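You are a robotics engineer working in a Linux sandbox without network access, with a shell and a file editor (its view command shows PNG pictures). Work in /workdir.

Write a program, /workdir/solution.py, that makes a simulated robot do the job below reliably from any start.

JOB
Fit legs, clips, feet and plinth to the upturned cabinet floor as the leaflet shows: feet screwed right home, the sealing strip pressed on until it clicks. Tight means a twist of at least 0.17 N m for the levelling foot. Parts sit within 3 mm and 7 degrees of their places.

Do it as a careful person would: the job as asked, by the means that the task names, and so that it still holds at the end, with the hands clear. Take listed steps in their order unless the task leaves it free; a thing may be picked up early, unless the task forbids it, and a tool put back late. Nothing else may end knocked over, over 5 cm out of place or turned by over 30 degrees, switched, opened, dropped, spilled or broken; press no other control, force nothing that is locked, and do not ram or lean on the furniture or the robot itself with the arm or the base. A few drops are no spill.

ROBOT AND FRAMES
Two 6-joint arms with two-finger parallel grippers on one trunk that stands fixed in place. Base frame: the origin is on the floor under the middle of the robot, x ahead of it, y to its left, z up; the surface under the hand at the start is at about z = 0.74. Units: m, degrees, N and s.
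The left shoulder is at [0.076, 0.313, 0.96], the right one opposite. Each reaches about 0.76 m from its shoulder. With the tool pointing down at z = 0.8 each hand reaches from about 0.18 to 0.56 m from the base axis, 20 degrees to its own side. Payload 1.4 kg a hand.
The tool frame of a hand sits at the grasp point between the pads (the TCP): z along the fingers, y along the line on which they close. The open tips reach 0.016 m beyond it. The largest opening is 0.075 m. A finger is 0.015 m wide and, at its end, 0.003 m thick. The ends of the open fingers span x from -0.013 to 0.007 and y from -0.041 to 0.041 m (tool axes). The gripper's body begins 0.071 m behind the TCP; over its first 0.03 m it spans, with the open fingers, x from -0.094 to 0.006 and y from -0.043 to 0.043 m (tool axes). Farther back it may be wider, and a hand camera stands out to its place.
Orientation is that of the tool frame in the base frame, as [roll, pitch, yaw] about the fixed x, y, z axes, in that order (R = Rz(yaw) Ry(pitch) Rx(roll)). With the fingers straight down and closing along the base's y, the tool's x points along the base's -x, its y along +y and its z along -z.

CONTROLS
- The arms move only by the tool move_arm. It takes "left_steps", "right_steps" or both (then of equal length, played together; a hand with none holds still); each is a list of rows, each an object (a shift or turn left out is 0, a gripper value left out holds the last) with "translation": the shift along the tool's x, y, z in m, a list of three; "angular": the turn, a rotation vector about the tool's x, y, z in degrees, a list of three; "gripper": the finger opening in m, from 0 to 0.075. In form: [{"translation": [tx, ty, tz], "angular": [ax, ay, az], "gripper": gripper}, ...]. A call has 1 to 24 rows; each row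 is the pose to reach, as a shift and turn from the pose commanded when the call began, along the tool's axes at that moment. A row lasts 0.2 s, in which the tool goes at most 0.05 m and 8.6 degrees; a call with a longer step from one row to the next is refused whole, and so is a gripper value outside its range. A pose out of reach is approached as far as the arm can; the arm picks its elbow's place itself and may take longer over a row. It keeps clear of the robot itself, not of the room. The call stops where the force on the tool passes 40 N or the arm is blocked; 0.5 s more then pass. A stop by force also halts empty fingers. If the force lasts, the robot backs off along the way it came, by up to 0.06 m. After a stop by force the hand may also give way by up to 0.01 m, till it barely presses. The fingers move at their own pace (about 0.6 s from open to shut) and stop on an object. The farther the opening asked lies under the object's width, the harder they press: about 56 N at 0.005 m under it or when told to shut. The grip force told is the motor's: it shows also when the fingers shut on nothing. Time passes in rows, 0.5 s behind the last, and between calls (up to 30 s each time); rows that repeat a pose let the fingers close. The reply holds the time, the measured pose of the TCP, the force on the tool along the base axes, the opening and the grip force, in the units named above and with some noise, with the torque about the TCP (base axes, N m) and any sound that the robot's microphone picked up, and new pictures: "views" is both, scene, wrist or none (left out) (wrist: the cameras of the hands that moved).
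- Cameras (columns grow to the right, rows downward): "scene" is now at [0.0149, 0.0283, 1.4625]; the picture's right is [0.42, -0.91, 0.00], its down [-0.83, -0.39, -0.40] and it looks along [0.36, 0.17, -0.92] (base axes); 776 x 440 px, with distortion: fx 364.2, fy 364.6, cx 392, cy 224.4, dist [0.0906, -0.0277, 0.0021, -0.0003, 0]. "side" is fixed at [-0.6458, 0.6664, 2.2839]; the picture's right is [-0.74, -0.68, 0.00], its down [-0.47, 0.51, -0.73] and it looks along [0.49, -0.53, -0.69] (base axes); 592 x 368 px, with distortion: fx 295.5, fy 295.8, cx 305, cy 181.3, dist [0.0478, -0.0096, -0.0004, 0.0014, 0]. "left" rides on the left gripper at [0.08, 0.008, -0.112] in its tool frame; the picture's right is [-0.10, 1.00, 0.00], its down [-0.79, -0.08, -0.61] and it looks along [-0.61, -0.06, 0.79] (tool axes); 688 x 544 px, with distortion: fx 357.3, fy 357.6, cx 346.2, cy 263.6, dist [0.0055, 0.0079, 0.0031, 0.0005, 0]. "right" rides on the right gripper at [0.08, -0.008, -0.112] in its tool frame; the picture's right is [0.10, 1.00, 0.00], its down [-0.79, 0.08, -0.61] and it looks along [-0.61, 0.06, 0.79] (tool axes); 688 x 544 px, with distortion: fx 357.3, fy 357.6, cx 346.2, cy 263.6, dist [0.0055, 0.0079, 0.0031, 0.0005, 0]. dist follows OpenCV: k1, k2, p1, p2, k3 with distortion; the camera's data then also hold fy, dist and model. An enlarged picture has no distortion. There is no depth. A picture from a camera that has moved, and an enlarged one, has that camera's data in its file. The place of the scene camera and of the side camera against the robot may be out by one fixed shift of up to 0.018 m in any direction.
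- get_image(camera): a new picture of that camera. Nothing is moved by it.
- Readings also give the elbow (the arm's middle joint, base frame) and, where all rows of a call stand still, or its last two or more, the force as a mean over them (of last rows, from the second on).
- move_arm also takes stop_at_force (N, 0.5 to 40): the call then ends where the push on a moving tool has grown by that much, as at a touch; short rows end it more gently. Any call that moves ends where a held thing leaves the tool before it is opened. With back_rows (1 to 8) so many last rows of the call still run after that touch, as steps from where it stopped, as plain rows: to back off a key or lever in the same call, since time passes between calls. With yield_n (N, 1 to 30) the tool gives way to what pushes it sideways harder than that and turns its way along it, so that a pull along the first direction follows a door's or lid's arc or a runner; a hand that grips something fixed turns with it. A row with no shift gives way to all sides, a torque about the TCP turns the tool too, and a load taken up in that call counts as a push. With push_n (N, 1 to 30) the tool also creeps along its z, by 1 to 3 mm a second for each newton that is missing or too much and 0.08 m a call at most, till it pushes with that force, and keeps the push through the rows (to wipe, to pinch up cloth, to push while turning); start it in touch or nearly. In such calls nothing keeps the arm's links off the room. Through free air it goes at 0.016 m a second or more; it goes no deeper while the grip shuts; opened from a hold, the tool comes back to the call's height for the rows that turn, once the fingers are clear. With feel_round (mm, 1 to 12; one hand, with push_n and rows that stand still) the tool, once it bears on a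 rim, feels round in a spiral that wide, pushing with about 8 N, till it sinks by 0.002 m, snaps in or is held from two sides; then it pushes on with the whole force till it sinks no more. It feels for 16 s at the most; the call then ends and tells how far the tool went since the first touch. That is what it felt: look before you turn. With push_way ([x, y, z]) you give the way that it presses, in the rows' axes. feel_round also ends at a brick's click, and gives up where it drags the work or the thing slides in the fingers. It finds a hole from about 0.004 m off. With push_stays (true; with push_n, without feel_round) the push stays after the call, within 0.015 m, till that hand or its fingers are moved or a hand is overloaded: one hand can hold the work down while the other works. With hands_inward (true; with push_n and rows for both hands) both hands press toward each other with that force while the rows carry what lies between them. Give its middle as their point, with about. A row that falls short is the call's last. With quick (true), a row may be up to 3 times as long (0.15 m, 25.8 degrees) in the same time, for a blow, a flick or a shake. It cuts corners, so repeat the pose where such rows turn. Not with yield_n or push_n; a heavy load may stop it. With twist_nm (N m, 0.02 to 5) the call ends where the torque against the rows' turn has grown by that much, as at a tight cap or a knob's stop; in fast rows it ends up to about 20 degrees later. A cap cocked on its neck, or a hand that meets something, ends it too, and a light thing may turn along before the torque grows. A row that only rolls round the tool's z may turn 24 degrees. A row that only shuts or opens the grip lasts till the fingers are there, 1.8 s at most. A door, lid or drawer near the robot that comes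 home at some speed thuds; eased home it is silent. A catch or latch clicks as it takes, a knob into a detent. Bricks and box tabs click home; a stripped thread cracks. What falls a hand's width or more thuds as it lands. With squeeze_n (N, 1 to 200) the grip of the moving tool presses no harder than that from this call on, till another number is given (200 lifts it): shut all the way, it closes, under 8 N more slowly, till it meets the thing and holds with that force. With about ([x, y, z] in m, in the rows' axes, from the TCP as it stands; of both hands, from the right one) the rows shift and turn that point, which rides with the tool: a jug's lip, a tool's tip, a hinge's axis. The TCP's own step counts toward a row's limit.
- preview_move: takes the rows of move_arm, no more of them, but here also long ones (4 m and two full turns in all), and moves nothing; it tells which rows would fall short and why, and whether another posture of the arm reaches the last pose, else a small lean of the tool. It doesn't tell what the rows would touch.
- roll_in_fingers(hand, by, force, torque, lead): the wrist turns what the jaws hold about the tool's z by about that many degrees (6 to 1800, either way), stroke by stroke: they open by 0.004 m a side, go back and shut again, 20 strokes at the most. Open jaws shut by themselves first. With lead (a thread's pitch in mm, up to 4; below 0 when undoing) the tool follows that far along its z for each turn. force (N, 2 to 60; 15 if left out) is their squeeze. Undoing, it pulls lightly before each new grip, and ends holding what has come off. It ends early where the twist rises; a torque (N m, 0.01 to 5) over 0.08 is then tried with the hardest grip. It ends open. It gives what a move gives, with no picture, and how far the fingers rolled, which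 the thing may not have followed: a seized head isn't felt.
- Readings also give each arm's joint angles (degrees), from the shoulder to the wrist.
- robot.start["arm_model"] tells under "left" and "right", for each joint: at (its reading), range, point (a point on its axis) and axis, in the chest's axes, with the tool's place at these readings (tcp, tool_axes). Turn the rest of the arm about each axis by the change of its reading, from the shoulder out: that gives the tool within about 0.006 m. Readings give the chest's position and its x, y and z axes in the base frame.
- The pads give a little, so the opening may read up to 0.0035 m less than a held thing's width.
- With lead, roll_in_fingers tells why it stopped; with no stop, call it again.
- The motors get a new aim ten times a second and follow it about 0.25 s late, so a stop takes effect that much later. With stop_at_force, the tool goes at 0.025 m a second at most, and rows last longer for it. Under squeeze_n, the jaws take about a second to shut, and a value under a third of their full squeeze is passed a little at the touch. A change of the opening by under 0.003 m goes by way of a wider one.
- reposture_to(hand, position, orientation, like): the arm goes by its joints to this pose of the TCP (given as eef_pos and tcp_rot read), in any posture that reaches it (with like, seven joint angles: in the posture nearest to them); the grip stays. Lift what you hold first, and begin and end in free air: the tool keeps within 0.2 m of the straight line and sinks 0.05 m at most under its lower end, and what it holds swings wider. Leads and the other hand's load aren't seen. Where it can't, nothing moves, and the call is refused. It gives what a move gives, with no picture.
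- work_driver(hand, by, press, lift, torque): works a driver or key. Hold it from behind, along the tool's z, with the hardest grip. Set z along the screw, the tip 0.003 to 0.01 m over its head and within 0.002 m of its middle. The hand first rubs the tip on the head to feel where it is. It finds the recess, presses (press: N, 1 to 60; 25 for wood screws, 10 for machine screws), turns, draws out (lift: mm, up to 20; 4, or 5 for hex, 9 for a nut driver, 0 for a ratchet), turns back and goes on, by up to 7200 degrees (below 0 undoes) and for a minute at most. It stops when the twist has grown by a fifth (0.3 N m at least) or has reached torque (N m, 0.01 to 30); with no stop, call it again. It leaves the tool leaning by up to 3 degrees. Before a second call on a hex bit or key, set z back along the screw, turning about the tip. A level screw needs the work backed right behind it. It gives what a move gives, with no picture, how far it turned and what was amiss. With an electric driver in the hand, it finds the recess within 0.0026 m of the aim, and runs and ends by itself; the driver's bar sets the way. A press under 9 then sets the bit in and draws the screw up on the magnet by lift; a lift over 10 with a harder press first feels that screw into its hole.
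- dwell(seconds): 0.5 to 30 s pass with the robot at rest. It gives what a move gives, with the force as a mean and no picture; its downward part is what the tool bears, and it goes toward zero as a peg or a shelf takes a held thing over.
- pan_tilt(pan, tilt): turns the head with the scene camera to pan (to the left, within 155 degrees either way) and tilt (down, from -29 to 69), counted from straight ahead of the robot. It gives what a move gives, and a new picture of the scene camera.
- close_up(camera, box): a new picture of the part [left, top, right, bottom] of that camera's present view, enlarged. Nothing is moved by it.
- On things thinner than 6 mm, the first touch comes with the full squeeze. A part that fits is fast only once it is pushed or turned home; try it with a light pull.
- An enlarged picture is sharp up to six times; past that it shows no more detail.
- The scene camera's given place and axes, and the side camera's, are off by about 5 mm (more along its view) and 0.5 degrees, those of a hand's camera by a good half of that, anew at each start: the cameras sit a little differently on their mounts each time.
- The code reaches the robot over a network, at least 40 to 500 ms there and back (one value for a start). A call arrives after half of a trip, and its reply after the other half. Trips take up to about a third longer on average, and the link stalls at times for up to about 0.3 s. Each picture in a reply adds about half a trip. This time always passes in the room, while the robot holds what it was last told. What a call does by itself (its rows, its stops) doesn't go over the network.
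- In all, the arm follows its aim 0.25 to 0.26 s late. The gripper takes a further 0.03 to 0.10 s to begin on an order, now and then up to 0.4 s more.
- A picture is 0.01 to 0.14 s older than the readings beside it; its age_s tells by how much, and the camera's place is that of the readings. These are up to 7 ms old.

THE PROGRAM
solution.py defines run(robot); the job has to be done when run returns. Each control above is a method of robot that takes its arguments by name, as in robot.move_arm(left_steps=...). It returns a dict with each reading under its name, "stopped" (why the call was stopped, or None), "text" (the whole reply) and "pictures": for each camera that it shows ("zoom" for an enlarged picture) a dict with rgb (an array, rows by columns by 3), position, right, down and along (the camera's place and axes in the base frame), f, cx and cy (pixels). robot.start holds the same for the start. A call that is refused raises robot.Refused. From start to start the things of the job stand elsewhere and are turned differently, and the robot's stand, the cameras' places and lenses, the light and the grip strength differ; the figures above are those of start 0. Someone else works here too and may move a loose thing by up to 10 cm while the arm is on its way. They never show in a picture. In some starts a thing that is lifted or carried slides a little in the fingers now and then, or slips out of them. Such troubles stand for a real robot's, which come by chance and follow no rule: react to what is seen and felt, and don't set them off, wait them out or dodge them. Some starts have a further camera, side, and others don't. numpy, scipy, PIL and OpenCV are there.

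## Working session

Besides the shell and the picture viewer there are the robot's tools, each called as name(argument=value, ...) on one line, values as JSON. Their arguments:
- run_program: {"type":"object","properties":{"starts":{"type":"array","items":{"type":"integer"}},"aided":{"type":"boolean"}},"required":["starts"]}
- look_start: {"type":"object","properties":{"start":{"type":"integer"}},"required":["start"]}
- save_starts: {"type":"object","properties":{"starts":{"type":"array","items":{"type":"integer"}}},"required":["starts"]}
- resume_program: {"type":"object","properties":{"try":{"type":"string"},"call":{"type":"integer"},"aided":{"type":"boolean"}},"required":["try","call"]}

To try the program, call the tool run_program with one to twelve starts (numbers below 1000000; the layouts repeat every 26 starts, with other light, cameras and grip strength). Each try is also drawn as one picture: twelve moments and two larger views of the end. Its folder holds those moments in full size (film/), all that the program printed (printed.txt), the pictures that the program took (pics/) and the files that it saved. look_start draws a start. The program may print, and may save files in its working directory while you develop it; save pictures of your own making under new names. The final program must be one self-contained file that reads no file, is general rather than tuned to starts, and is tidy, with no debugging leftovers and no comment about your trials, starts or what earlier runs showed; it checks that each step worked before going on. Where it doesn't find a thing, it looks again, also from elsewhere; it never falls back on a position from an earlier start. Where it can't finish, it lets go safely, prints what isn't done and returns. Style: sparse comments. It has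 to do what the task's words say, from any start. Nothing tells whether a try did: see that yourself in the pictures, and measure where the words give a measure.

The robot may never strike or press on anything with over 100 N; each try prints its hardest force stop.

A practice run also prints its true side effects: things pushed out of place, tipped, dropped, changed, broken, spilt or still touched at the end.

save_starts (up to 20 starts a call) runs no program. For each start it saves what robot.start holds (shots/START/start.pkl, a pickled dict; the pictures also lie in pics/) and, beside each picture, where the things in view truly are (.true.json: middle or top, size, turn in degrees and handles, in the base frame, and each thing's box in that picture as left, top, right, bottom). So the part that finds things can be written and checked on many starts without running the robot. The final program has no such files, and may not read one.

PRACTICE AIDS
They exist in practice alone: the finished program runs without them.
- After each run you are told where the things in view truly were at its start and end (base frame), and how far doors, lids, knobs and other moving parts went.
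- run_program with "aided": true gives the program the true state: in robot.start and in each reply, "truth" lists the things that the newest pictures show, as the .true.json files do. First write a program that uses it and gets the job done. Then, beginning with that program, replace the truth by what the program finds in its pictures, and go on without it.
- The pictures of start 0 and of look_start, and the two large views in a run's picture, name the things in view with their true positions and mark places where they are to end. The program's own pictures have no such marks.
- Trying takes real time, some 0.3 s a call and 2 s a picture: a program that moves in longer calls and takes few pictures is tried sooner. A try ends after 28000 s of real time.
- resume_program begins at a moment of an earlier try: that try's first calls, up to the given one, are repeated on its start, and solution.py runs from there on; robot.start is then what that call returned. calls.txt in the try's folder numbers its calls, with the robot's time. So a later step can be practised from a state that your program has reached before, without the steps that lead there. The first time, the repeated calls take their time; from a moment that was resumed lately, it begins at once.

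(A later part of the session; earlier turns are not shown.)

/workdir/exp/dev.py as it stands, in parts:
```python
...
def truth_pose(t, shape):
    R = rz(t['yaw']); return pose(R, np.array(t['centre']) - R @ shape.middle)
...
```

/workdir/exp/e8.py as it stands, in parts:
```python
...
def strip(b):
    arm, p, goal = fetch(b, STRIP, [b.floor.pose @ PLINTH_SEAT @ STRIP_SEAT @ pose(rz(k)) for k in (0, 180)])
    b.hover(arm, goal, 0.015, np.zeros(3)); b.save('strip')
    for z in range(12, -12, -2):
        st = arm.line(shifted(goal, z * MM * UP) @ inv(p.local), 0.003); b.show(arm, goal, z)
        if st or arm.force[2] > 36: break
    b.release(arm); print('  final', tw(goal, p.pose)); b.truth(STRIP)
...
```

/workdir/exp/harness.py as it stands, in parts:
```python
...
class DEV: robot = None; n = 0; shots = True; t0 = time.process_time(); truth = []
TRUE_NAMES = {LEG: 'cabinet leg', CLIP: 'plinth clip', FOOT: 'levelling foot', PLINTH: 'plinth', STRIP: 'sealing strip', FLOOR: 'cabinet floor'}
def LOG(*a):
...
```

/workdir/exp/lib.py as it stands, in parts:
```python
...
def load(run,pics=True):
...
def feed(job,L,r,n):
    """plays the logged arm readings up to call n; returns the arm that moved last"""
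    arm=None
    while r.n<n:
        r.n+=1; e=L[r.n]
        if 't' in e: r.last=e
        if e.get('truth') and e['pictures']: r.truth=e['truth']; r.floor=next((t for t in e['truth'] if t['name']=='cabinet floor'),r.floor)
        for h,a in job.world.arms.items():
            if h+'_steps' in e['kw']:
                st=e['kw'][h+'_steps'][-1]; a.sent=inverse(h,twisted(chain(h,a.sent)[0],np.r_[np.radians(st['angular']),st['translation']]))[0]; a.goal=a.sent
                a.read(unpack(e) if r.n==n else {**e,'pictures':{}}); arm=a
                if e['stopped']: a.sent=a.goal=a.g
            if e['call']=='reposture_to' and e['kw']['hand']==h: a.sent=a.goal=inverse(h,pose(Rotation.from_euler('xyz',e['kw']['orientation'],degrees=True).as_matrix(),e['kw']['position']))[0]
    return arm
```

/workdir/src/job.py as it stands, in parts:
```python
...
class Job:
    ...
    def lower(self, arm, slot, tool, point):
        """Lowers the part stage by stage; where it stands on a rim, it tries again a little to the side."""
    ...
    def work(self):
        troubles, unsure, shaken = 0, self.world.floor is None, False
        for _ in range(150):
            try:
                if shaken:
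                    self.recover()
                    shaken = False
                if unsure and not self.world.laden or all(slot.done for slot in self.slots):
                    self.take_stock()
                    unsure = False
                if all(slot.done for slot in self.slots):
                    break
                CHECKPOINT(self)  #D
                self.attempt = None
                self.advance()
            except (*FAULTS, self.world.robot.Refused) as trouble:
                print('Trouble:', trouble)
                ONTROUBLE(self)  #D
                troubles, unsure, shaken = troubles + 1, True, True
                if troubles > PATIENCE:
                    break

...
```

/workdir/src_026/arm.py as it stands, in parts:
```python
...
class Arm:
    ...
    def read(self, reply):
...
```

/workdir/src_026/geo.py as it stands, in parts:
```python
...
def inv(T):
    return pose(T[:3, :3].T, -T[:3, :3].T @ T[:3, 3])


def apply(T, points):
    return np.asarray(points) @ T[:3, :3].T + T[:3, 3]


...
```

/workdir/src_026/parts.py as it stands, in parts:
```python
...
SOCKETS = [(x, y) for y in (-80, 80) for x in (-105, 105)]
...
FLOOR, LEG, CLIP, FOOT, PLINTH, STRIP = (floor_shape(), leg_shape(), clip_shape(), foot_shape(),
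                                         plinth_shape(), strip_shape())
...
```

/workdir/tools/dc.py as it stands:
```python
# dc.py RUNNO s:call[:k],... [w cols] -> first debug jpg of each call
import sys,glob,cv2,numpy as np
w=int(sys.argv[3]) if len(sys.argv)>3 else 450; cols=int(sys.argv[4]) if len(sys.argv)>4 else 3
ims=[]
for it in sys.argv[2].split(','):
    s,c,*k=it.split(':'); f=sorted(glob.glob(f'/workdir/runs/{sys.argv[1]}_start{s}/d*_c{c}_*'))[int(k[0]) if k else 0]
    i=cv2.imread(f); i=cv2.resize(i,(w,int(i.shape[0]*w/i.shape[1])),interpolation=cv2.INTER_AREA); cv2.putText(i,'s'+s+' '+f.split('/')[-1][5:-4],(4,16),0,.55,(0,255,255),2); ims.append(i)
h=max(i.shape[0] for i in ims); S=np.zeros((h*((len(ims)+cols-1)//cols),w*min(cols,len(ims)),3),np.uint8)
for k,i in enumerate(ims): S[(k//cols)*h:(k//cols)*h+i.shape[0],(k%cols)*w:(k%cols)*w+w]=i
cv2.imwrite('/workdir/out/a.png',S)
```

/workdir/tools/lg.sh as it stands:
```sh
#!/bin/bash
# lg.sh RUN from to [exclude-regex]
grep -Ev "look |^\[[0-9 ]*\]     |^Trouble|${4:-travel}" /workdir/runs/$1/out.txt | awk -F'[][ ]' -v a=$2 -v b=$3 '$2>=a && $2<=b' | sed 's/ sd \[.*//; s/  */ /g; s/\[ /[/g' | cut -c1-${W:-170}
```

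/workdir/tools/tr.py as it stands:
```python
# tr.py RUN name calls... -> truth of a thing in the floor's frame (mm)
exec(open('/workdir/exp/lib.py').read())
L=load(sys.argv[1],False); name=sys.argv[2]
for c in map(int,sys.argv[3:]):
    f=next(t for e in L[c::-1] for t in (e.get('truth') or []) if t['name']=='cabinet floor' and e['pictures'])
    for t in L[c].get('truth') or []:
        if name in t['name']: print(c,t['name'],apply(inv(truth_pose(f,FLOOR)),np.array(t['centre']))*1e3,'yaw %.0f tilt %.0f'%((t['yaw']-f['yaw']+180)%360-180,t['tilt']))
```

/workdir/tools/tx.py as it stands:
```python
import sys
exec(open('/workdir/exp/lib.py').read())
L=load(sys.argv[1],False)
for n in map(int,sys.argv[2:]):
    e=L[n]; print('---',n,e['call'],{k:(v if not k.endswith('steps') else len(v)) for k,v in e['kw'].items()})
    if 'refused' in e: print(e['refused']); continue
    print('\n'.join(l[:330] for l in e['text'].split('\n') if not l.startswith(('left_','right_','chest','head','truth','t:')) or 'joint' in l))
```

```bash
cd /workdir && for s in 4 12 13 22 24; do c=$(grep 'FITTED plinth' runs/026_start$s/out.txt | tail -1 | sed 's/\[\([0-9]*\) .*/\1/'); echo "== s$s"; W=130 tools/lg.sh 026_start$s $((c-22)) $c 'travel|look|close up' | head -24; done
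```

```text
== s4
[711 1427] at [-0.07 -0.24 0.36 0.12 -0.06 -0.63] [0.2 0.5 0.4]
[712 1428] shut 15.6 of 16.0 59.4 [1.2 -0.7 3.8]
[714 1430] refit plinth 0.83 99 score 48 [-0.16 -0.39 0.33 -0.82 -0.34 -0.98]
[714 1430] DELIVER plinth left [('insert', 3.5)]
[717 1440] refit plinth 0.99 83 score 49 [-0.01 -0.16 0.22 0.93 -0.11 -0.25]
[717 1440] refit plinth 0.92 91 score 44 [-0.02 -0.1 0.02 0.07 0.05 0.24]
[717 1440] refit plinth 0.32 168 score -64 [5.12 -0.52 -0.77 0.18 11.71 -5.9 ]
[717 1440] refit plinth 0.48 161 score -36 [-4.17 -0.26 -0.22 0.74 4.43 14.85]
[721 1448] refit plinth 0.98 85 score 46 [0.22 -0.56 -0.04 1.38 0.11 1.73]
[725 1454] entry [-0.07 -0.33 -0.5 ] F [-0.4 0.1 -2.8]
[726 1456] stage 19 [0. 0. 0.] [0.33 0.49 18.75] F [-0.7 0.1 -3. ] M [0.06 0.04 -0.03] 
[727 1458] stage 8 [0. 0. 0.] [-0.15 -0.75 7.15] F [1.3 -0.1 -2. ] M [0.05 0. -0.02] 
[728 1460] stage -4 [0. 0. 0.] [3.31 -0.47 -0.15] F [-0.3 3.2 16. ] M [0.1 -0.07 0. ] 
[732 1464] refit plinth 0.95 126 score 57 [0.46 -0.02 0.02 2.81 0.47 0.66]
[732 1464] FITTED plinth truth: d [0. -3. -0.] tilt 0/0
[732 1464] FETCH sealing strip [0.32 -0.27 0.76] right cost 14.8 truth: d [3. 1. -0.] tilt 0/2
== s12
[697 1364] at [-0.1 -0.19 -0.12 0.24 -0.29 -0.68] [0.1 0.5 0.4]
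[698 1366] shut 15.8 of 16.0 52.9 [0.8 -0.1 5.7]
[700 1368] refit plinth 0.98 58 score 28 [0.41 -0.23 -0.29 -0.18 0.78 -0.88]
[700 1368] DELIVER plinth left [('insert', 2.5)]
[702 1372] refit plinth 0.95 77 score 38 [-0.18 0.02 -0.18 -0.61 -0.03 0.14]
[702 1372] refit plinth 0.93 83 score 40 [0.02 0.01 0. -0. 0.01 -0.01]
[702 1372] refit plinth 0.32 158 score -76 [4.12 0.93 -0.62 -1.72 8.84 -2.67]
[702 1372] refit plinth 0.46 133 score -30 [-5.12 0.01 0.08 1.23 0.63 1.45]
[706 1380] refit plinth 1.00 78 score 43 [0.59 -0.11 -0.17 -0.21 1.21 -0.16]
[710 1386] entry [0.24 0.11 1.55] F [0.4 0. -3.4]
[711 1388] stage 19 [0. 0. 0.] [0.71 0.41 20.47] F [0.2 0.3 -3. ] M [0.02 0.05 -0.01] 
[712 1389] stage 8 [0. 0. 0.] [0.67 0.56 10. ] F [-0.5 0.3 -3.4] M [0.05 -0.01 -0.01] 
[713 1391] stage -4 [0. 0. 0.] [-0.59 0.08 0.24] F [-0.2 -1.6 0.6] M [0.32 0. 0. ] 
[717 1395] refit plinth 0.93 135 score 70 [0.42 -0.19 -0.25 -2.54 0.16 -0.41]
[717 1395] FITTED plinth truth: d [-1. 3. 0.] tilt 0/0
[717 1395] FETCH sealing strip [0.42 -0.29 0.76] right cost 9.0 truth: d [-3. 1. -1.] tilt 0/2
== s13
[648 1335] at [0.03 -0.11 0.69 -0.42 -0.58 0.84] [0. 0.7 0.4]
[649 1336] shut 16.0 of 16.0 53.0 [1.4 1.4 3.7]
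[651 1338] refit plinth 0.84 139 score 102 [0.07 -0.37 0.27 0.51 -0.34 1.43]
[651 1338] DELIVER plinth left [('insert', 2.5)]
[654 1347] refit plinth 0.95 98 score 44 [0.21 -0.43 0.23 0.39 -0.09 1.51]
[654 1347] refit plinth 0.90 105 score 37 [0.01 0.04 -0.01 -0.01 -0.02 -0.11]
[654 1347] refit plinth 0.38 182 score -64 [6.6 -0.24 0.09 0.37 11.9 0.35]
[654 1347] refit plinth 0.41 161 score -47 [-6.57 -0.22 -0.08 0.03 0.42 0.36]
[658 1355] refit plinth 0.91 88 score 32 [0.41 -0.81 -0.07 0.71 0.37 2.18]
[662 1361] entry [0.51 -0.97 0.8 ] F [1.6 0. -3.7]
[663 1363] stage 19 [0. 0. 0.] [-0.03 -0.47 20.91] F [0.3 0.2 -2.4] M [0.02 0.03 -0.01] 
[664 1364] stage 8 [0. 0. 0.] [-0.55 -0.49 9.77] F [0. -0.7 -2.6] M [-0.02 0.02 0. ] 
[665 1366] stage -4 [0. 0. 0.] [3.36 -0.56 -0.86] F [0.7 2.6 6.4] M [-0.14 0.05 0.04] 
[669 1371] refit plinth 0.94 148 score 64 [0.69 -0.48 -0.12 2.63 0.27 0.9 ]
[669 1371] FITTED plinth truth: d [0. -3. -0.] tilt 0/0
[669 1371] FETCH sealing strip [0.53 -0.25 0.76] right cost 10.0 truth: d [2. 0. -1.] tilt 0/2
== s22
[718 1351] at [-0.15 -0.03 0.03 0.21 0.85 0.68] [0.6 -0.2 1.1]
[719 1352] shut 15.8 of 16.0 55.2 [-2.6 -2.1 1.7]
[721 1354] refit plinth 0.76 113 score 42 [0.04 -0.04 0.25 0.66 0.11 0.55]
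[721 1354] DELIVER plinth left [('insert', 0.8)]
[723 1359] refit plinth 0.89 189 score 106 [-0.17 -0.24 0.2 0.67 -0.77 2.44]
[723 1359] refit plinth 0.64 187 score 0 [-0.22 0.09 -0.06 -0.21 -0.1 -0.26]
[723 1359] refit plinth 0.60 112 score -2 [6.18 -2.54 0.07 -1.8 11.17 0.47]
[723 1359] refit plinth 0.47 131 score -26 [-6.22 -1.56 -0.04 5.16 0.39 -0.16]
[727 1366] refit plinth 0.93 143 score 84 [-0.15 -0.21 0.21 0.56 -0.81 2.53]
[731 1372] entry [-0.26 -0.42 -1.41] F [-1.7 0.5 -3.5]
[732 1374] stage 19 [0. 0. 0.] [-1.66 1.02 21.23] F [-0.1 -0.4 -2.2] M [0.02 0.01 0.01] 
[733 1376] stage 8 [0. 0. 0.] [-1.42 1.45 10.04] F [-0.9 0.1 -2.4] M [0. 0.03 0.01] 
[734 1378] stage -4 [0. 0. 0.] [-1.8 1.01 -1.24] F [-2. 0. 1.2] M [-0.08 -0.48 -0.05] 
[738 1382] refit plinth 0.85 110 score 74 [0.21 -0.06 0.07 -2.08 1.44 -0.21]
[738 1382] FITTED plinth truth: d [2. -2. 0.] tilt 0/0
[738 1382] FETCH sealing strip [0.4 -0.25 0.76] right cost 25.4 truth: d [5. 0. -0.] tilt 0/2
== s24
[602 1257] refit plinth 0.90 97 score 54 [0.55 -0.88 0.54 3.09 0.91 -1.04]
[602 1257] DELIVER plinth left [('insert', 1.7)]
[605 1265] refit plinth 0.85 54 score 26 [0.51 -0.53 0.34 1.06 1.02 -1.12]
[605 1265] refit plinth 0.72 68 score 14 [0.05 -0.16 -0. 0.15 0.03 0.42]
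[605 1265] refit plinth 0.10 91 score -65 [-0.25 -1.95 -0.11 5.92 0.14 -0.46]
[605 1265] refit plinth 0.05 123 score -90 [0.08 -0.06 -0.38 1.64 0.08 0. ]
[609 1273] refit plinth 0.97 79 score 57 [0.16 -0.61 0.31 1.42 0.36 -1.09]
[613 1280] entry [-1.87 -0.73 -0.48] F [1.6 0.4 -3.5]
[617 1284] entry [-1.1 -0.28 -0.08] F [0.8 0.1 -2.4]
[618 1286] stage 19 [0. 0. 0.] [0.72 -0.62 17.96] F [0.3 -0.1 -2.6] M [-0.03 0. 0.01] 
[619 1288] stage 8 [0. 0. 0.] [0.76 -0.13 7.45] F [0. 1.6 -3.3] M [-0.03 -0.01 0.04] 
[620 1289] stage -4 [0. 0. 0.] [1.15 -1.11 -2.36] F [-1.1 2.5 19.7] M [0.48 -0.02 0.05] 
[624 1295] refit plinth 0.95 108 score 57 [0.47 0.35 -0.58 1.68 0.25 -1.33]
[624 1295] FITTED plinth truth: d [-1. -2. 0.] tilt 0/0
[624 1295] FETCH sealing strip [0.27 -0.11 0.76] left cost 14.2 truth: d [-5. 0. 1.] tilt 0/1
```

```bash
cd /workdir && W=150 tools/lg.sh 026_start15 898 975 'travel|look' | head -70
```

```text
[898 1748] close up 0.49 168 [-0.07 -0.02 -0.02 -0.99 -1.2 3.13]
[898 1748] refit sealing strip 0.91 82 score 54 [-0.26 0.22 -0.26 0.11 0.33 4.18]
[899 1754] refit sealing strip 0.96 48 score 24 [0.09 -0.29 0.22 -0.1 -0.55 -1.83]
[903 1759] reach [-0.19 0.29 -0.14 0.24 -0.75 1.67] [-1.1 -0.3 1.6]
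[904 1760] shut 22.2 of 22.6 51.0 [-1.1 0.3 1.2]
[909 1769] close up 0.44 204 [-0.07 -0.02 -0.04 3.12 0.18 -0.57]
[909 1769] refit sealing strip 0.72 92 score 46 [-0.31 0.54 -0.25 -0.17 -0.01 -1.41]
[909 1769] refit sealing strip 0.72 92 score 46 [-0.31 0.54 -0.25 -0.17 -0.01 -1.41]
[909 1769] refit sealing strip 0.80 90 score 20 [-0.27 1.56 -0.27 4.8 -0.11 7.53]
[909 1769] refit sealing strip 0.24 93 score -48 [-0.08 0.44 -0.49 -0.44 -0.47 2.07]
[909 1769] refit sealing strip 0.17 92 score -73 [-0.41 0.23 -0.57 -0.24 -0.9 0.04]
[909 1769] refit sealing strip 0.74 112 score 21 [-0.91 -0. 0. -0.11 -0.02 -0.21]
[909 1769] DELIVER sealing strip left [('insert', 6.4)]
[912 1780] close up 0.99 231 [-0.06 -0.01 -0.06 -0.27 0.11 0.09]
[912 1780] refit sealing strip 0.91 94 score 57 [-0.99 0.41 -0.52 2.32 -0.82 1.36]
[916 1784] close up 1.00 231 [-0.06 0. -0.02 -0.4 0.18 0. ]
[916 1784] refit sealing strip 0.87 94 score 55 [-1.15 0.37 -0.52 2.75 -0.95 1.65]
[920 1789] entry [-0.59 0.09 -1.04] F [0.4 -0.1 0.4]
[921 1791] stage -2 [0. 0. 0.] [-2.95 0.81 1.04] F [-0.3 1.3 8.3] M [0.06 0.38 -0.12] 
[925 1796] close up 0.97 231 [-0.06 -0.01 -0.03 -0.38 0.05 0.11]
[925 1796] refit sealing strip 0.93 75 score 51 [-0.7 0.37 -0.14 -4.31 1.16 2.1 ]
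[925 1796] TROUBLE the sealing strip is not in its place <- advance:2269 deliver:2422 insert:2508
[933 1803] overview ['0.98 231', '0.75 121', '0.58 124'] [0.43 0.09 0.74] -174.55381418476918
[933 1803] there plinth [0.42 0.2 0.81] -0.13 4578 0.72 97
[933 1803] there leg [0.32 0.16 0.81] 0.16 113 1.00 6
[933 1803] there foot [0.53 0.18 0.86] 0.17 644 0.77 30
[933 1803] there foot [0.54 0.02 0.86] 0.14 390 0.89 18
[933 1803] REPORT cpu 258 extent [0.2 -0.52 1.02 0.72] missing {}
[940 1818] press 0 10 [0.02 0.09 0.13 1.31 -0.87 -0.69] F [0.4 -2.2 18.4] 
[941 1820] press 0 18 [0.22 0.09 0.03 1.53 -0.85 -0.21] F [-2.5 -2.6 19.1] 
[942 1821] press 0 26 [0.71 0.08 0.02 1.97 -3.02 1.75] F [-1.6 -1.9 25.6] 
[943 1823] press 0 32 [1.3 0.07 0.02 2.11 -3.71 5.19] F [-1.9 -2.2 26.1] 
[951 1835] press -90 10 [-0.13 0.18 0.03 0.69 -0.67 -1.26] F [-0.4 0.9 19.2] 
[952 1836] press -90 18 [0.02 0.67 -0.16 1.53 0.75 0.1 ] F [-2.7 1.2 23.8] 
[953 1838] press -90 26 [0.23 1.06 -0.17 3.67 -0.6 2.91] F [-0.8 0.4 27.8] 
[954 1839] press -90 32 [0.33 1.36 -0.17 5.42 -1.01 6.23] F [-1.3 2. 29.7] 
[962 1853] press 90 10 [-0.23 0.12 0.61 1.02 0.03 -1.46] F [-1.9 1.9 15.2] 
[963 1854] press 90 18 [-0.33 0.42 0.91 1.8 0.57 -0.87] F [0.7 3.2 22.8] 
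[964 1856] press 90 26 [-0.73 0.42 0.81 1.46 2.13 0.7 ] F [0. 2.2 24.1] 
[965 1858] press 90 32 [-1.03 0.42 0.81 1.39 2.94 3.36] F [-1.2 2.3 26.3] 
[973 1864] overview ['0.96 231', '0.75 121', '0.65 124'] [0.43 0.09 0.74] -174.57118702604217
[973 1864] there plinth [0.42 0.2 0.81] -0.53 8315 0.70 102
[973 1864] there leg [0.32 0.16 0.81] 0.17 129 1.00 6
[973 1864] there foot [0.53 0.18 0.86] 0.15 651 0.78 32
[973 1864] there foot [0.54 0.02 0.86] 0.22 374 0.89 18
[973 1864] REPORT cpu 262 extent [0.2 -0.52 1.02 0.72] missing {}
[973 1864] END cpu 262 mem 412
```

```bash
cd /workdir && python3 - <<'E'
exec(open('/workdir/exp/lib.py').read())
import re
for run in ['024_start2','024_start6','024_start11']+['025_start%d'%s for s in (0,7,8,9,14)]+['026_start%d'%s for s in (3,4,10,12,13,15,17,18,22,24,25)]:
    L=load(run,False); txt=open(f'/workdir/runs/{run}/out.txt').read()
    sn=[n for n,e in enumerate(L) if 'snap' in e.get('text','').lower().split('truth')[0]]
    c=[int(c) for c in re.findall(r'\[(\d+) \d+\] (?:FITTED seal|TROUBLE the sealing strip is not in)',txt)]
    if not c: print(run,sn); continue
    c=c[-1]; st=[l for l in txt.split('\n') if 'stage -2' in l][-1]
    def T(n): return [t for t in L[n]['truth'] if t['name']=='sealing strip'][0]
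    end=max(n for n,e in enumerate(L) if e.get('truth') and e['pictures'] and any(t['name']=='sealing strip' for t in e['truth']))
    print(run,'snap',[n-c for n in sn],st[26:75],'|',T(c)['foot_top_z'],T(end)['foot_top_z'])
print(T(c))
E
```

```text
024_start2 snap [-4] 0. 0.] [-0.1   0.46  2.14] F [-0.5  0.5 15.1] M [ | [0.849, 0.863] [0.849, 0.863]
024_start6 snap [-4] 0. 0.] [-0.13 -0.16  1.71] F [-1.1 -1.5 20.9] M [ | [0.849, 0.863] [0.849, 0.863]
024_start11 snap [-4] 0. 0.] [-0.01  2.04  2.66] F [ 0.3  0.5 12.5] M [ | [0.849, 0.863] [0.849, 0.863]
025_start0 snap [-4] 0. 0.] [ 1.5  -0.13  1.4 ] F [ 0.2  6.2 19.6] M [ | [0.849, 0.863] [0.849, 0.863]
025_start7 snap [6] 0. 0.] [-0.46 -0.2   1.36] F [0.6 1.3 2.1] M [ 0. | [0.85, 0.864] [0.849, 0.863]
025_start8 snap [-4] 0. 0.] [-0.05  0.83  1.46] F [ 0.1  0.1 10.8] M [ | [0.849, 0.863] [0.849, 0.863]
025_start9 snap [-4] 0. 0.] [-0.65 -0.74  0.58] F [-2.3 -0.2  8.4] M [ | [0.849, 0.863] [0.849, 0.863]
025_start14 snap [25] 0. 0.] [-1.02  1.89  2.34] F [0.9 1.3 4.1] M [-0. | [0.849, 0.863] [0.849, 0.863]
026_start3 snap [] 0. 0.] [-0.15  0.24  2.07] F [-0.2 -0.6  7.9] M [ | [0.849, 0.863] [0.849, 0.863]
026_start4 snap [] 0. 0.] [-0.16  0.07  1.32] F [-2.1 -3.7  3.3] M [ | [0.849, 0.863] [0.849, 0.863]
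026_start10 snap [-5] 0. 0.] [-0.67  1.81  2.73] F [2.4 1.8 5.8] M [-0. | [0.849, 0.863] [0.849, 0.863]
026_start12 snap [] 0. 0.] [-0.7   0.47  1.83] F [0.4 1.6 9.6] M [ 0. | [0.849, 0.863] [0.849, 0.863]
026_start13 snap [10] 0. 0.] [ 0.11 -0.09  1.11] F [1.3 3.1 6.7] M [-0. | [0.849, 0.863] [0.849, 0.863]
026_start15 snap [] 0. 0.] [-2.95  0.81  1.04] F [-0.3  1.3  8.3] M [ | [0.849, 0.863] [0.849, 0.863]
026_start17 snap [-4] 0. 0.] [-0.6   0.17  2.4 ] F [-0.1  0.2 21.3] M [ | [0.849, 0.863] [0.849, 0.863]
026_start18 snap [-4] 0. 0.] [-0.76 -1.43  1.49] F [ 0.2  0.1 10.2] M [ | [0.849, 0.863] [0.849, 0.863]
026_start22 snap [-4] 0. 0.] [-1.72 -0.59  2.16] F [-2.3  0.1  4.3] M [ | [0.849, 0.863] [0.849, 0.863]
026_start24 snap [11] 0. 0.] [-1.25 -0.33  0.52] F [-0.3 -2.7 18.1] M [ | [0.849, 0.863] [0.849, 0.863]
026_start25 [766]Traceback (most recent call last):
  File "<stdin>", line 12, in <module>
  File "<stdin>", line 9, in T
TypeError: list indices must be integers or slices, not list
```

```bash
cd /workdir && cat > tools/verdict.py <<'E'
# verdict.py NNN [starts] -> strict check of each run's end state against the last truth in its log
exec(open('/workdir/exp/lib.py').read())
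import re
def verdict(run):
    L=load(run,False); txt=open(f'/workdir/runs/{run}/out.txt').read(); bad=[]; info=[]
    seen=[e['truth'] for e in L if e.get('truth') and e['pictures']]
    last=[t for t in seen if any(x['name']=='cabinet floor' for x in t)]
    T=max(last[-6:],key=len); f=next(x for x in T if x['name']=='cabinet floor'); M=inv(truth_pose(f,FLOOR))
    def things(name): return [(apply(M,np.array(t['centre']))*1e3,(t['yaw']-f['yaw']+180)%360-180,t['tilt']) for t in T if t['name']==name]
    want={'cabinet leg':[(x,y,68) for x,y in SOCKETS],'plinth clip':[(x,y-5.65,51.5) for x,y in SOCKETS[:2]],'levelling foot':[(x,y,115.8) for x,y in SOCKETS],'plinth':[(0,-116.35,68)],'sealing strip':[(0,-122.2,116)]}
    for name,spots in want.items():
        got=things(name); worst=0
        for s in spots:
            if not got: bad.append('no '+name); continue
            p,yaw,tilt=min(got,key=lambda g:np.linalg.norm(g[0]-s)); d=p-s; worst=max(worst,np.linalg.norm(d))
            if np.linalg.norm(d)>3.2 or abs(d[2])>1.6 or (tilt>5 and not(name=='plinth clip' and tilt>175)): bad.append('%s d%s tilt %d'%(name,d.round(1),tilt))
            if name in('plinth','sealing strip'): info.append('%s %s'%(name[-5:],d[:2].round(1)))
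        if name not in('plinth','sealing strip'): info.append('%s %.1f'%(name[-4:].strip(),worst))
    if not any('snap' in e.get('text','').lower().split('truth')[0] for e in L): bad.append('NO SNAP')
    print(run,'OK ' if not bad else 'BAD',' '.join(info),'troubles',txt.count('TROUBLE'),'t %.0f'%max(e.get('t',0) for e in L),bad or '',flush=True)
for n in sys.argv[1:]:
    for p in sorted(glob.glob(f'/workdir/runs/{n}*' if '_' not in n else f'/workdir/runs/{n}'),key=lambda p:int(p.split('start')[-1])):
        try: verdict(os.path.basename(p))
        except Exception as e: print(p,'error',repr(e))
E
python3 tools/verdict.py 024 025 026 | cut -c1-200; ls runs/026_start3 | grep -v '^d[0-9]\|^cp'
```

```text
024_start0 BAD leg 1.1 clip 1.5 foot 1.1 linth [ 0.9 -0.8] strip [-57.3  -0.9] troubles 5 t 1483 ['sealing strip d[-57.3  -0.9  -0. ] tilt 0', 'NO SNAP']
024_start2 OK  leg 1.0 clip 1.2 foot 1.0 linth [ 0.  -1.7] strip [ 0.  -1.8] troubles 1 t 1403 
024_start5 OK  leg 0.9 clip 1.4 foot 0.9 linth [ 1.  -0.6] strip [ 1.1 -0.8] troubles 5 t 1854 
024_start6 OK  leg 1.2 clip 1.7 foot 1.3 linth [-0.  -0.7] strip [-0.1 -0.8] troubles 2 t 1501 
024_start7 BAD leg 1.3 clip 1.2 foot 159.7 linth [-401.5  109.4] strip [405.6 105. ] troubles 5 t 1253 ['levelling foot d[ -0.3 159.7   0.2] tilt 0', 'levelling foot d[0.3 1.3 3.2] tilt 0', 'levelling
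024_start11 OK  leg 1.0 clip 1.3 foot 1.0 linth [-1.  -0.7] strip [-1.  -0.8] troubles 3 t 1905 
024_start14 BAD leg 1.9 clip 1.4 foot 159.7 linth [-389.6   68.7] strip [402.7 110.2] troubles 5 t 977 ['levelling foot d[0.8 1.6 3.2] tilt 0', 'levelling foot d[   0.7 -159.7    0.2] tilt 0', 'levell
024_start15 BAD leg 67.6 clip 297.8 foot 279.4 linth [ -27.5 -403.6] strip [ 75.5 600.9] troubles 5 t 341 ['cabinet leg d[57.8 -2.6 35. ] tilt 0', 'plinth clip d[ 199.7 -218.9  -29.5] tilt 0', 'plinth
024_start18 BAD leg 0.8 clip 1.2 foot 210.2 linth [-460.6  -18.8] strip [502.6 169.8] troubles 5 t 734 ['levelling foot d[-210.2   -0.7    0.2] tilt 0', 'levelling foot d[ 5.2 -2.4 35.2] tilt 0', 'lev
024_start22 BAD leg 0.9 clip 1.3 foot 160.4 linth [  81.4 -269.7] strip [  4.6 572.5] troubles 5 t 858 ['levelling foot d[ 0.3 -0.4  2.2] tilt 0', 'levelling foot d[   0.3 -160.4    2.2] tilt 0', 'lev
024_start24 BAD leg 160.0 clip 225.4 foot 354.7 linth [-392.    96.4] strip [384.   38.2] troubles 5 t 596 ['cabinet leg d[  0. 160.   0.] tilt 0', 'plinth clip d[-216.   -57.3  -29.5] tilt 0', 'plint
024_start25 BAD leg 1.1 clip 0.9 foot 9.2 linth [-519.1   80.2] strip [369.1  40. ] troubles 5 t 1450 ['levelling foot d[-0.7 -0.3  9.2] tilt 0', 'plinth d[-519.1   80.2  -54. ] tilt 90', 'sealing str
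025_start0 OK  leg 1.1 clip 1.7 foot 1.1 linth [-0.1  0.3] strip [-0.3  0.1] troubles 4 t 1622 
025_start3 OK  leg 0.7 clip 1.2 foot 0.7 linth [0.1 0.2] strip [0.3 1.1] troubles 8 t 1796 
025_start4 BAD leg 1.0 clip 1.3 foot 1.0 linth [-489.    44.4] strip [421.   22.2] troubles 8 t 1380 ['plinth d[-489.    44.4   -8. ] tilt 4', 'sealing strip d[421.   22.2 -97. ] tilt 0', 'NO SNAP']
025_start7 OK  leg 1.3 clip 1.1 foot 1.3 linth [-1.   1.3] strip [-0.2  1.1] troubles 0 t 1831 
025_start8 OK  leg 1.1 clip 1.3 foot 1.1 linth [ 0.1 -0.8] strip [-0.6 -1. ] troubles 0 t 1637 
025_start9 OK  leg 0.4 clip 1.5 foot 0.5 linth [-2.   1.2] strip [-1.8  1.1] troubles 0 t 1542 
025_start14 BAD leg 1.1 clip 1.5 foot 1.1 linth [ 3.1 -0.6] strip [ 3.3 -0.8] troubles 1 t 1740 ['sealing strip d[ 3.3 -0.8 -0. ] tilt 0']
025_start15 BAD leg 2.1 clip 1.3 foot 166.6 linth [ -18.4 -404. ] strip [ 67.1 602.2] troubles 8 t 988 ['levelling foot d[-1.6 -3.  34.2] tilt 0', 'levelling foot d[  -1.6 -163.    34.2] tilt 0', 'pli
025_start18 BAD leg 0.4 clip 1.3 foot 0.5 linth [-2.9 -1.8] strip [234.1  67.3] troubles 8 t 1575 ['plinth d[-2.9 -1.8  0. ] tilt 0', 'sealing strip d[234.1  67.3 161. ] tilt 90', 'NO SNAP']
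025_start22 BAD leg 0.9 clip 0.6 foot 0.9 linth [-1.9  0.6] strip [-3.9  0.1] troubles 8 t 1566 ['sealing strip d[-3.9  0.1 30. ] tilt 1', 'NO SNAP']
025_start24 BAD leg 1.0 clip 1.2 foot 1.0 linth [ 2.  -0.6] strip [384.   38.2] troubles 8 t 1415 ['sealing strip d[384.   38.2 -97. ] tilt 0', 'NO SNAP']
025_start25 BAD leg 160.4 clip 193.0 foot 331.3 linth [-518.1   80.2] strip [370.1  40.1] troubles 8 t 568 ['cabinet leg d[   0.9 -160.4    0. ] tilt 0', 'plinth clip d[-128.8  -95.6  -29.5] tilt 0', 
026_start3 BAD leg 0.7 clip 1.2 foot 0.7 linth [-0.9  0.1] strip [ 0.4 -0.9] troubles 5 t 2134 ['plinth d[-0.9  0.1  0. ] tilt 180', 'NO SNAP']
026_start4 BAD leg 1.4 clip 1.3 foot 1.4 linth [3.  0.4] strip [-1.   0.2] troubles 1 t 1596 ['NO SNAP']
026_start10 OK  leg 1.1 clip 1.2 foot 1.1 linth [1.1 0.3] strip [0.3 0.1] troubles 0 t 1529 
026_start12 BAD leg 1.4 clip 1.8 foot 1.4 linth [-3.  -0.7] strip [ 0.  -0.8] troubles 0 t 1522 ['NO SNAP']
026_start13 BAD leg 1.1 clip 1.7 foot 1.1 linth [ 3.1 -0.6] strip [3.3 0.2] troubles 0 t 1480 ['sealing strip d[ 3.3  0.2 -0. ] tilt 0']
026_start15 BAD leg 1.3 clip 1.6 foot 1.3 linth [2.  1.7] strip [-4.6  1.1] troubles 7 t 1864 ['sealing strip d[-4.6  1.1 -0. ] tilt 0', 'NO SNAP']
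026_start16 BAD leg 87.0 clip 163.3 foot 307.2 linth [-492.1   59.8] strip [442.8 137.9] troubles 8 t 383 ['cabinet leg d[-65.2  45.7 -35. ] tilt 96', 'plinth clip d[-154.8  -42.9  -29.5] tilt 0', 'pl
026_start17 OK  leg 0.9 clip 1.4 foot 0.9 linth [-1.1 -1.6] strip [-0.2 -1.8] troubles 0 t 1355 
026_start18 OK  leg 0.8 clip 1.6 foot 0.8 linth [-1.9 -1.8] strip [-1.7 -1.9] troubles 0 t 1612 
026_start22 OK  leg 0.9 clip 1.2 foot 0.9 linth [-2.1  1.6] strip [-2.1  1.4] troubles 1 t 1577 
026_start24 OK  leg 1.0 clip 1.8 foot 1.0 linth [ 2.  -0.6] strip [ 2.  -0.8] troubles 1 t 1415 
026_start25 BAD leg 7.0 clip 7.7 foot 12.7 linth [-279.   34.] strip [-275.2   34.8] troubles 8 t 1690 ['cabinet leg d[-3.6  3.4  5. ] tilt 8', 'plinth clip d[-2.8  3.   6.5] tilt 8', 'levelling foot 
calls.txt
film
film.png
log.pkl
out.txt
pics
printed.txt
solution.py
```

```bash
cd /workdir && W=140 tools/lg.sh 026_start3 615 760 'travel|look|close up|there|overview' | head -90
```

```text
[620 1508] stroke 96 total 1087 w 48.2 F [-2. 0.2 -0.7] M [-0.01 0.02 0.49] None 
[622 1512] refit foot 0.91 35 score 18 [0.25 0.13 -0. 0.13 -0.08 0.37]
[622 1512] TIGHT truth: d [-0. 0. 0.] tilt 0/0
[622 1512] FETCH plinth [0.36 0.67 0.8 ] left cost 9.5 truth: d [2. 1. -3.] tilt 6/5
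[623 1524] examine plinth q 1.72 ev 0.86 moved [2.19 2.33 -2.54] 0 deg truth: d [0. -1. -1.] tilt 6/5
[623 1524] plan left cost 9.6 grasp [30. -8. 86.] w 16/28 tilt in part 15 world 13 take 1.1
[625 1537] examine plinth q 1.72 ev 0.90 moved [-0.23 -0.06 -1.14] 1 deg truth: d [0. -1. 0.] tilt 6/5
[630 1547] at [0.04 -0.25 -0.53 -0.75 -0.26 -0.69] [-0.1 0.1 0.1]
[631 1549] shut 15.8 of 16.0 51.4 [1.3 1.6 5.7]
[633 1551] refit plinth 0.91 130 score 75 [0.47 -1.36 -0.01 2.09 0.91 -2. ]
[633 1551] DELIVER plinth left [('insert', inf), ('hand_over', 46.4), ('set_down', 8.7)]
[645 1567] REPORT cpu 160 extent [0.16 -0.46 0.99 0.79] missing {}
[645 1567] FETCH plinth [0.38 0.51 0.77] left cost inf truth: d [4. 1. 0.] tilt 101/100
[646 1578] examine plinth q 0.88 ev 0.18 moved [-11.17 2.46 5.78] 179 deg truth: d [16. -2. -6.] tilt 101/79
[646 1578] TROUBLE the plinth is not where it was <- advance:2275 fetch:2290 visit:1996 examine:1982
[654 1588] REPORT cpu 168 extent [0.16 -0.46 0.99 0.79] missing {}
[654 1588] FETCH plinth [0.38 0.51 0.77] left cost inf truth: d [4. 1. 0.] tilt 101/100
[655 1598] examine plinth q 1.16 ev 0.38 moved [-0.12 -1.84 2.18] 179 deg truth: d [5. 3. -2.] tilt 101/78
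[656 1602] examine plinth q 1.37 ev 0.86 moved [4.5 1.05 -1.79] 1 deg truth: d [0. 2. -0.] tilt 101/79
[657 1607] examine plinth q 1.25 ev 0.39 moved [-0.42 0.86 -0.01] 0 deg truth: d [-1. -0. -0.] tilt 101/79
[658 1614] examine plinth q 1.27 ev 0.31 moved [-0.26 0.26 -0.34] 0 deg truth: d [-1. -1. 0.] tilt 101/79
[665 1628] under [0.76 -0.14 -0.5 -1.38 -0.78 -0.84] [1.3 -0.9 -0.4]
[666 1630] shut 0.0 38.0 [1.1 0.2 -0.7]
[666 1630] TROUBLE the fingers did not shut on the plinth as they should <- advance:2275 fetch:2292 scoop:2373
[676 1641] REPORT cpu 179 extent [0.16 -0.46 0.99 0.79] missing {}
[676 1641] FETCH plinth [0.38 0.51 0.77] left cost inf truth: d [1. 0. 0.] tilt 101/79
[677 1651] examine plinth q 0.63 ev 0.15 moved [0.61 33.53 -4.95] 11 deg truth: d [-12. -6. 8.] tilt 106/89
[677 1651] TROUBLE the plinth is not where it was <- advance:2275 fetch:2290 visit:1996 examine:1982
[685 1662] REPORT cpu 188 extent [0.16 -0.46 0.99 0.79] missing {}
[685 1662] FETCH plinth [0.37 0.54 0.77] left cost inf truth: d [-1. -2. 1.] tilt 106/75
[686 1675] examine plinth q 1.53 ev 0.82 moved [-2.19 -3.47 -4.61] 16 deg truth: d [2. 1. 5.] tilt 106/91
[687 1679] examine plinth q 1.61 ev 0.80 moved [1.93 1.44 6.73] 180 deg truth: d [0. -1. -1.] tilt 106/106
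[688 1685] examine plinth q 1.39 ev 0.50 moved [1.61 -1.87 0.51] 179 deg truth: d [-1. 1. -2.] tilt 106/73
[695 1698] under [0.45 0.08 -0.14 -1.37 0.27 -0.89] [1.4 -0.2 -0.8]
[696 1700] shut 0.0 39.3 [-0.6 -0.1 0.8]
[696 1700] TROUBLE the fingers did not shut on the plinth as they should <- advance:2275 fetch:2292 scoop:2373
[706 1711] REPORT cpu 197 extent [0.16 -0.46 0.99 0.79] missing {}
[706 1711] FETCH plinth [0.37 0.54 0.77] left cost inf truth: d [-2. 2. -2.] tilt 106/73
[707 1721] examine plinth q 1.56 ev 0.87 moved [-12. 28.51 -5.17] 179 deg truth: d [-0. 1. 6.] tilt 94/83
[708 1727] examine plinth q 1.67 ev 0.92 moved [-0.88 1.36 7.55] 180 deg truth: d [0. -1. -1.] tilt 94/86
[709 1733] examine plinth q 1.56 ev 0.30 moved [0.02 -0. -0.45] 0 deg truth: d [0. -1. -1.] tilt 94/86
[716 1747] under [0.47 0.24 0.1 0.51 0.25 0.85] [1.5 0.9 -0.6]
[717 1749] shut 15.8 51.0 [1.3 2.4 1.7]
[719 1752] refit plinth 0.96 26 score 10 [-0.09 -5.12 -0.03 0.52 0.15 -3.08]
[719 1752] DELIVER plinth left [('insert', inf), ('hand_over', 16.7)]
[723 1770] refit plinth 0.82 120 score 28 [-0.12 -3.82 -0.21 -2. 0.09 -2.99]
[723 1770] refit plinth 0.83 120 score 32 [0.02 -0.02 -0.03 0.28 0.08 -0.01]
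[723 1770] refit plinth 0.22 194 score -125 [-3.22 -2.18 -3.66 1.28 0.8 3.46]
[723 1770] refit plinth 0.28 200 score -124 [6.17 -0.36 0.72 0.44 11.92 0.26]
[724 1779] refit plinth 0.82 82 score 19 [-0.28 -1.64 -0.01 -36.37 1.18 0.73]
[728 1787] reach [0.44 0.37 0.17 0.57 -0.89 -0.39] [-1.4 -0.5 1.2]
[729 1789] shut 15.8 of 16.0 51.1 [1.1 -1.4 -0.9]
[735 1802] refit plinth 0.47 115 score -25 [-0.29 1.68 -0.02 -3.2 -0.18 -3.42]
[735 1802] refit plinth 0.44 110 score -38 [-0.59 2.34 -0.86 -4.14 -2.44 1.75]
[735 1802] refit plinth 0.35 126 score -35 [2.83 -0.7 1.48 3.68 5.23 10.32]
[735 1802] refit plinth 0.24 131 score -52 [0.06 -0.5 -0.71 1.94 0.87 0.89]
[735 1802] refit plinth 0.15 124 score -48 [0.5 0.17 0.42 -0.03 1.55 0.09]
[735 1802] refit plinth 0.44 116 score -34 [0.1 0.17 0.09 0.32 -0.02 0.16]
[735 1802] refit plinth 0.18 212 score -154 [1.28 1.63 1.86 2.98 5.3 10.2 ]
[735 1802] refit plinth 0.19 198 score -145 [0.08 0.03 0.22 0.2 2.1 -11.4 ]
[735 1802] DELIVER plinth right [('insert', 6.3)]
[738 1816] refit plinth 0.56 95 score -0 [0.13 2.57 -0.05 -3.62 -0. -8.15]
[738 1816] refit plinth 0.57 95 score 2 [0.49 0.91 -0.03 -0.36 0.28 -4.89]
[738 1816] refit plinth 0.56 94 score -1 [0.6 0.89 -0.05 -0.42 0.35 6.8 ]
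[738 1816] refit plinth 0.37 105 score -30 [2.53 -0.78 -0.6 -0.36 3.04 11.4 ]
[738 1816] refit plinth 0.29 117 score -31 [4.48 5.63 1.44 -13.26 9.3 6.21]
[738 1816] refit plinth 0.51 101 score -6 [-0.14 0.04 0.02 0.14 -0.12 0.3 ]
[738 1816] refit plinth 0.14 189 score -122 [5.6 1.4 -0.64 -2.69 10.56 -2.91]
[738 1816] refit plinth 0.26 166 score -91 [-5.12 7.91 3.17 -1.81 1.79 3. ]
[742 1824] refit plinth 0.96 92 score 45 [0.17 0.46 -0.15 41.9 0.34 0.14]
[746 1834] entry [1.12 1.04 1.96] F [0.8 2.6 -3.1]
[750 1840] entry [-0.75 -2.87 -2.81] F [0. -1.7 -4.8]
[751 1842] stage 19 [0. 0. 0.] [1.38 -1.34 20.29] F [0.5 1.6 -3.1] M [0.12 -0.02 0.03] 
[752 1844] stage 8 [0. 0. 0.] [2.18 -1.04 6.75] F [0.8 2. -3.5] M [0.09 0. 0.02] 
[753 1846] stage -4 [0. 0. 0.] [0.12 0.47 -0.29] F [0.1 1.3 3.8] M [-0.34 0. 0.01] 
[757 1853] refit plinth 0.91 96 score 42 [0.28 0.08 -0.42 -0.23 0.78 1.36]
[757 1853] FITTED plinth truth: d [0. 1. -0.] tilt 180/0
[757 1853] FETCH sealing strip [0.39 -0.27 0.76] right cost 15.9 truth: d [-0. -0. -0.] tilt 0/1
[758 1869] examine sealing strip q 1.87 ev 0.97 moved [-0.31 -1.24 -0.27] 1 deg truth: d [-0. 1. -0.] tilt 0/1
[758 1869] plan right cost 11.0 grasp [77.33 -0. 17.69] w 23/35 tilt in part 15 world 15 take 1.4
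[760 1875] examine sealing strip q 1.92 ev 1.00 moved [-0.45 0.28 -0.02] 2 deg truth: d [0. 1. 0.] tilt 0/3
[760 1875] plan right cost 17.3 grasp [0. -0. 18.] w 23/35 tilt in part 0 world 3 take 1.0
```

```bash
cd /workdir && ls runs/026_start3 | grep 'c723\|c724\|c735\|c738\|c742' | tr '\n' ' '; python3 tools/dc.py 026 3:723:0,3:723:1,3:724:0,3:735:0,3:735:1,3:738:0,3:738:1,3:742:0,3:742:1 520 3
```

```text
d108_c723_refit.jpg d109_c723_refit.jpg d110_c723_refit.jpg d111_c723_refit.jpg d112_c723_refit.jpg d113_c723_refit.jpg d114_c723_refit.jpg d115_c723_refit.jpg d116_c724_refit.jpg d117_c735_refit.jpg d118_c735_refit.jpg d119_c735_refit.jpg d120_c735_refit.jpg d121_c735_refit.jpg d122_c735_refit.jpg d123_c735_refit.jpg d124_c735_refit.jpg d125_c735_refit.jpg d126_c735_refit.jpg d127_c735_refit.jpg d128_c735_refit.jpg d129_c735_refit.jpg d130_c735_refit.jpg d131_c735_refit.jpg d132_c735_refit.jpg d133_c738_refit.jpg d134_c738_refit.jpg d135_c738_refit.jpg d136_c738_refit.jpg d137_c738_refit.jpg d138_c738_refit.jpg d139_c738_refit.jpg d140_c738_refit.jpg d141_c738_refit.jpg d142_c738_refit.jpg d143_c738_refit.jpg d144_c738_refit.jpg d145_c738_refit.jpg d146_c738_refit.jpg d147_c738_refit.jpg d148_c738_refit.jpg d149_c742_refit.jpg d150_c742_refit.jpg 
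```

View /workdir/out/a.png

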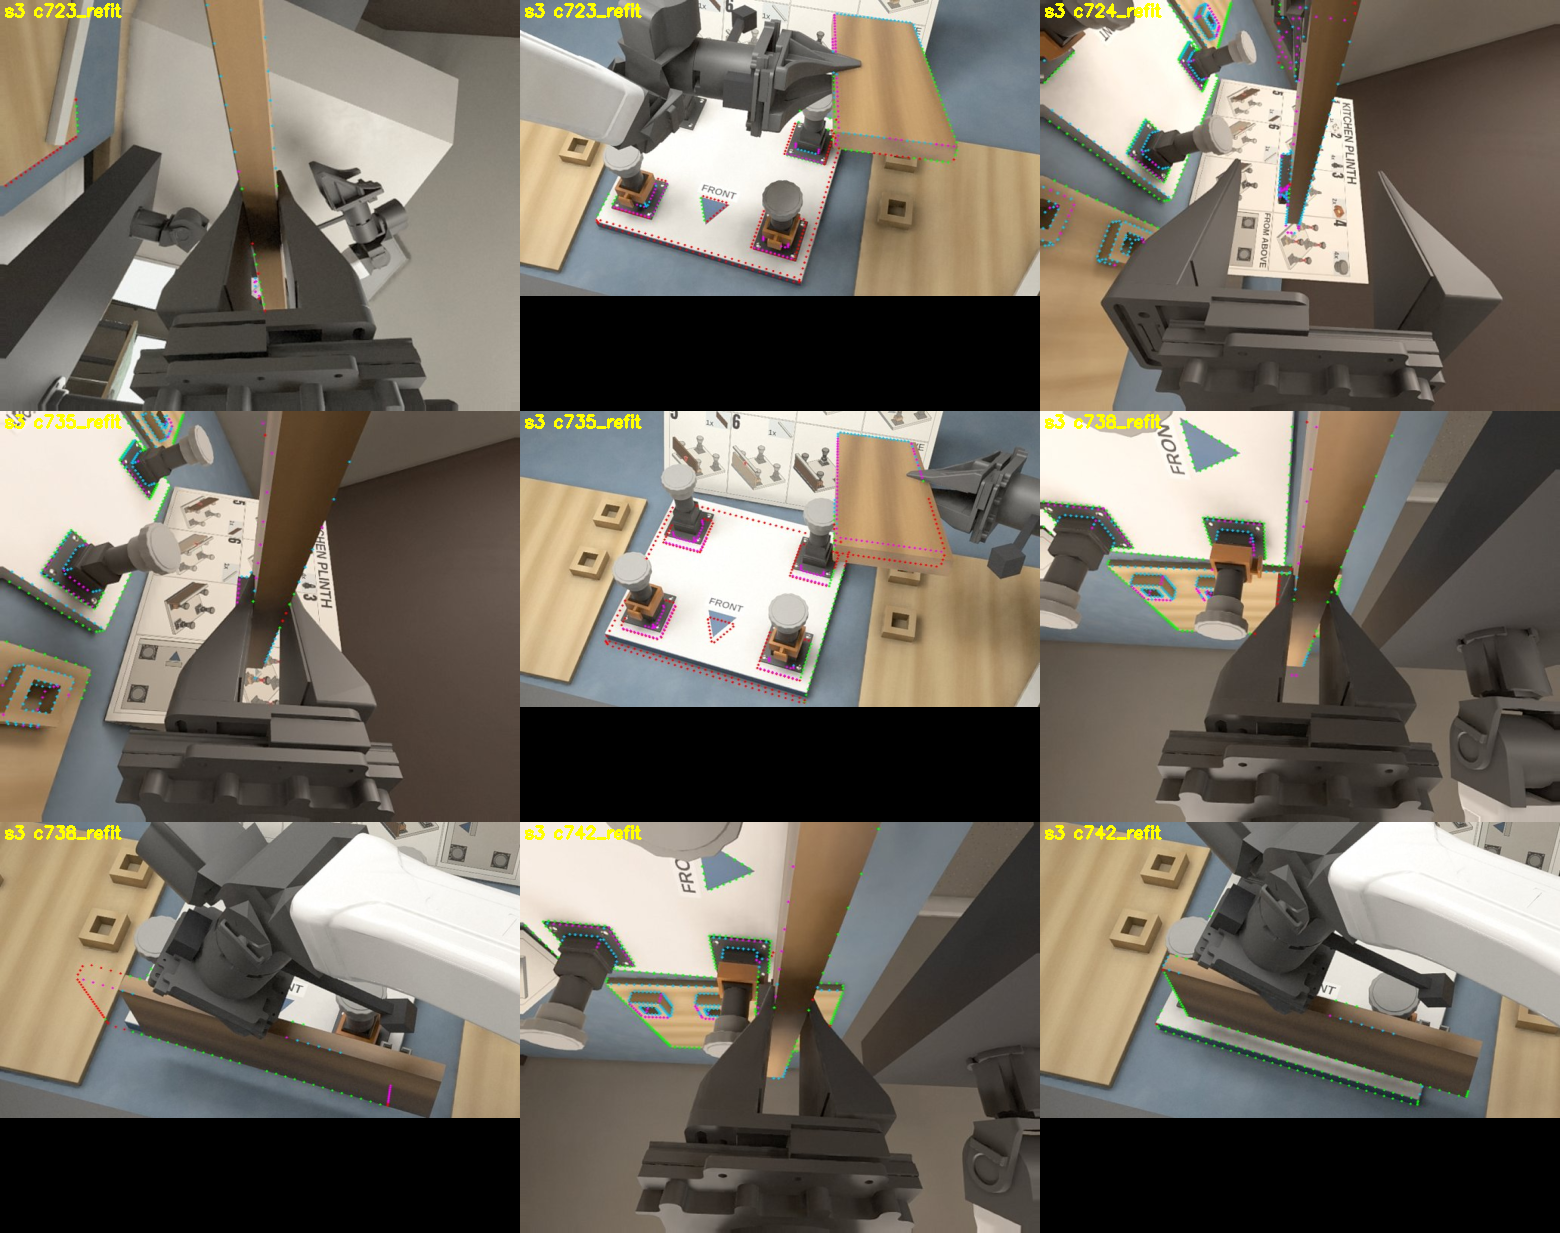

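```bash
cd /workdir && python3 tools/tx.py 026_start15 759 761 763 765 769 | cut -c1-220 | grep -v '^right'; python3 tools/tr.py 026_start15 plinth 757 761 815 819| grep -v clip; python3 tools/dc.py 026 15:761:0,15:761:1,15:819:0,15:819:1 640 2
```

```text
--- 759 move_arm {'left_steps': 3}
left_joint angles: [14.7, 4.2, 0.0, 124.7, 23.8, 99.2, 18.2]
left joints allow a turn about the tool's z of: [140.0, -100.0]
--- 761 close_up {'camera': 'scene', 'box': [322, 122, 470, 288]}
2.69 times; it has an f, cx and cy of its own
--- 763 move_arm {'left_steps': 2}
left_joint angles: [17.3, 6.2, 0.0, 123.9, 22.9, 101.5, 20.8]
left joints allow a turn about the tool's z of: [140.0, -100.0]
--- 765 move_arm {'left_steps': 2}
left_joint angles: [17.8, 6.8, 0.0, 123.9, 22.5, 102.2, 20.9]
left joints allow a turn about the tool's z of: [140.0, -100.0]
--- 769 move_arm {'left_steps': 2}
left_joint angles: [18.1, 7.1, 0.0, 123.6, 22.9, 102.5, 20.9]
left joints allow a turn about the tool's z of: [140.0, -100.0]
757 plinth [   8.2  -147.27  117.  ] yaw 0 tilt 2
761 plinth [   9.38 -122.28  102.  ] yaw 1 tilt 2
815 plinth [  10.62 -142.47  116.  ] yaw 0 tilt 2
819 plinth [   9.47 -121.29  103.  ] yaw 1 tilt 2
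```

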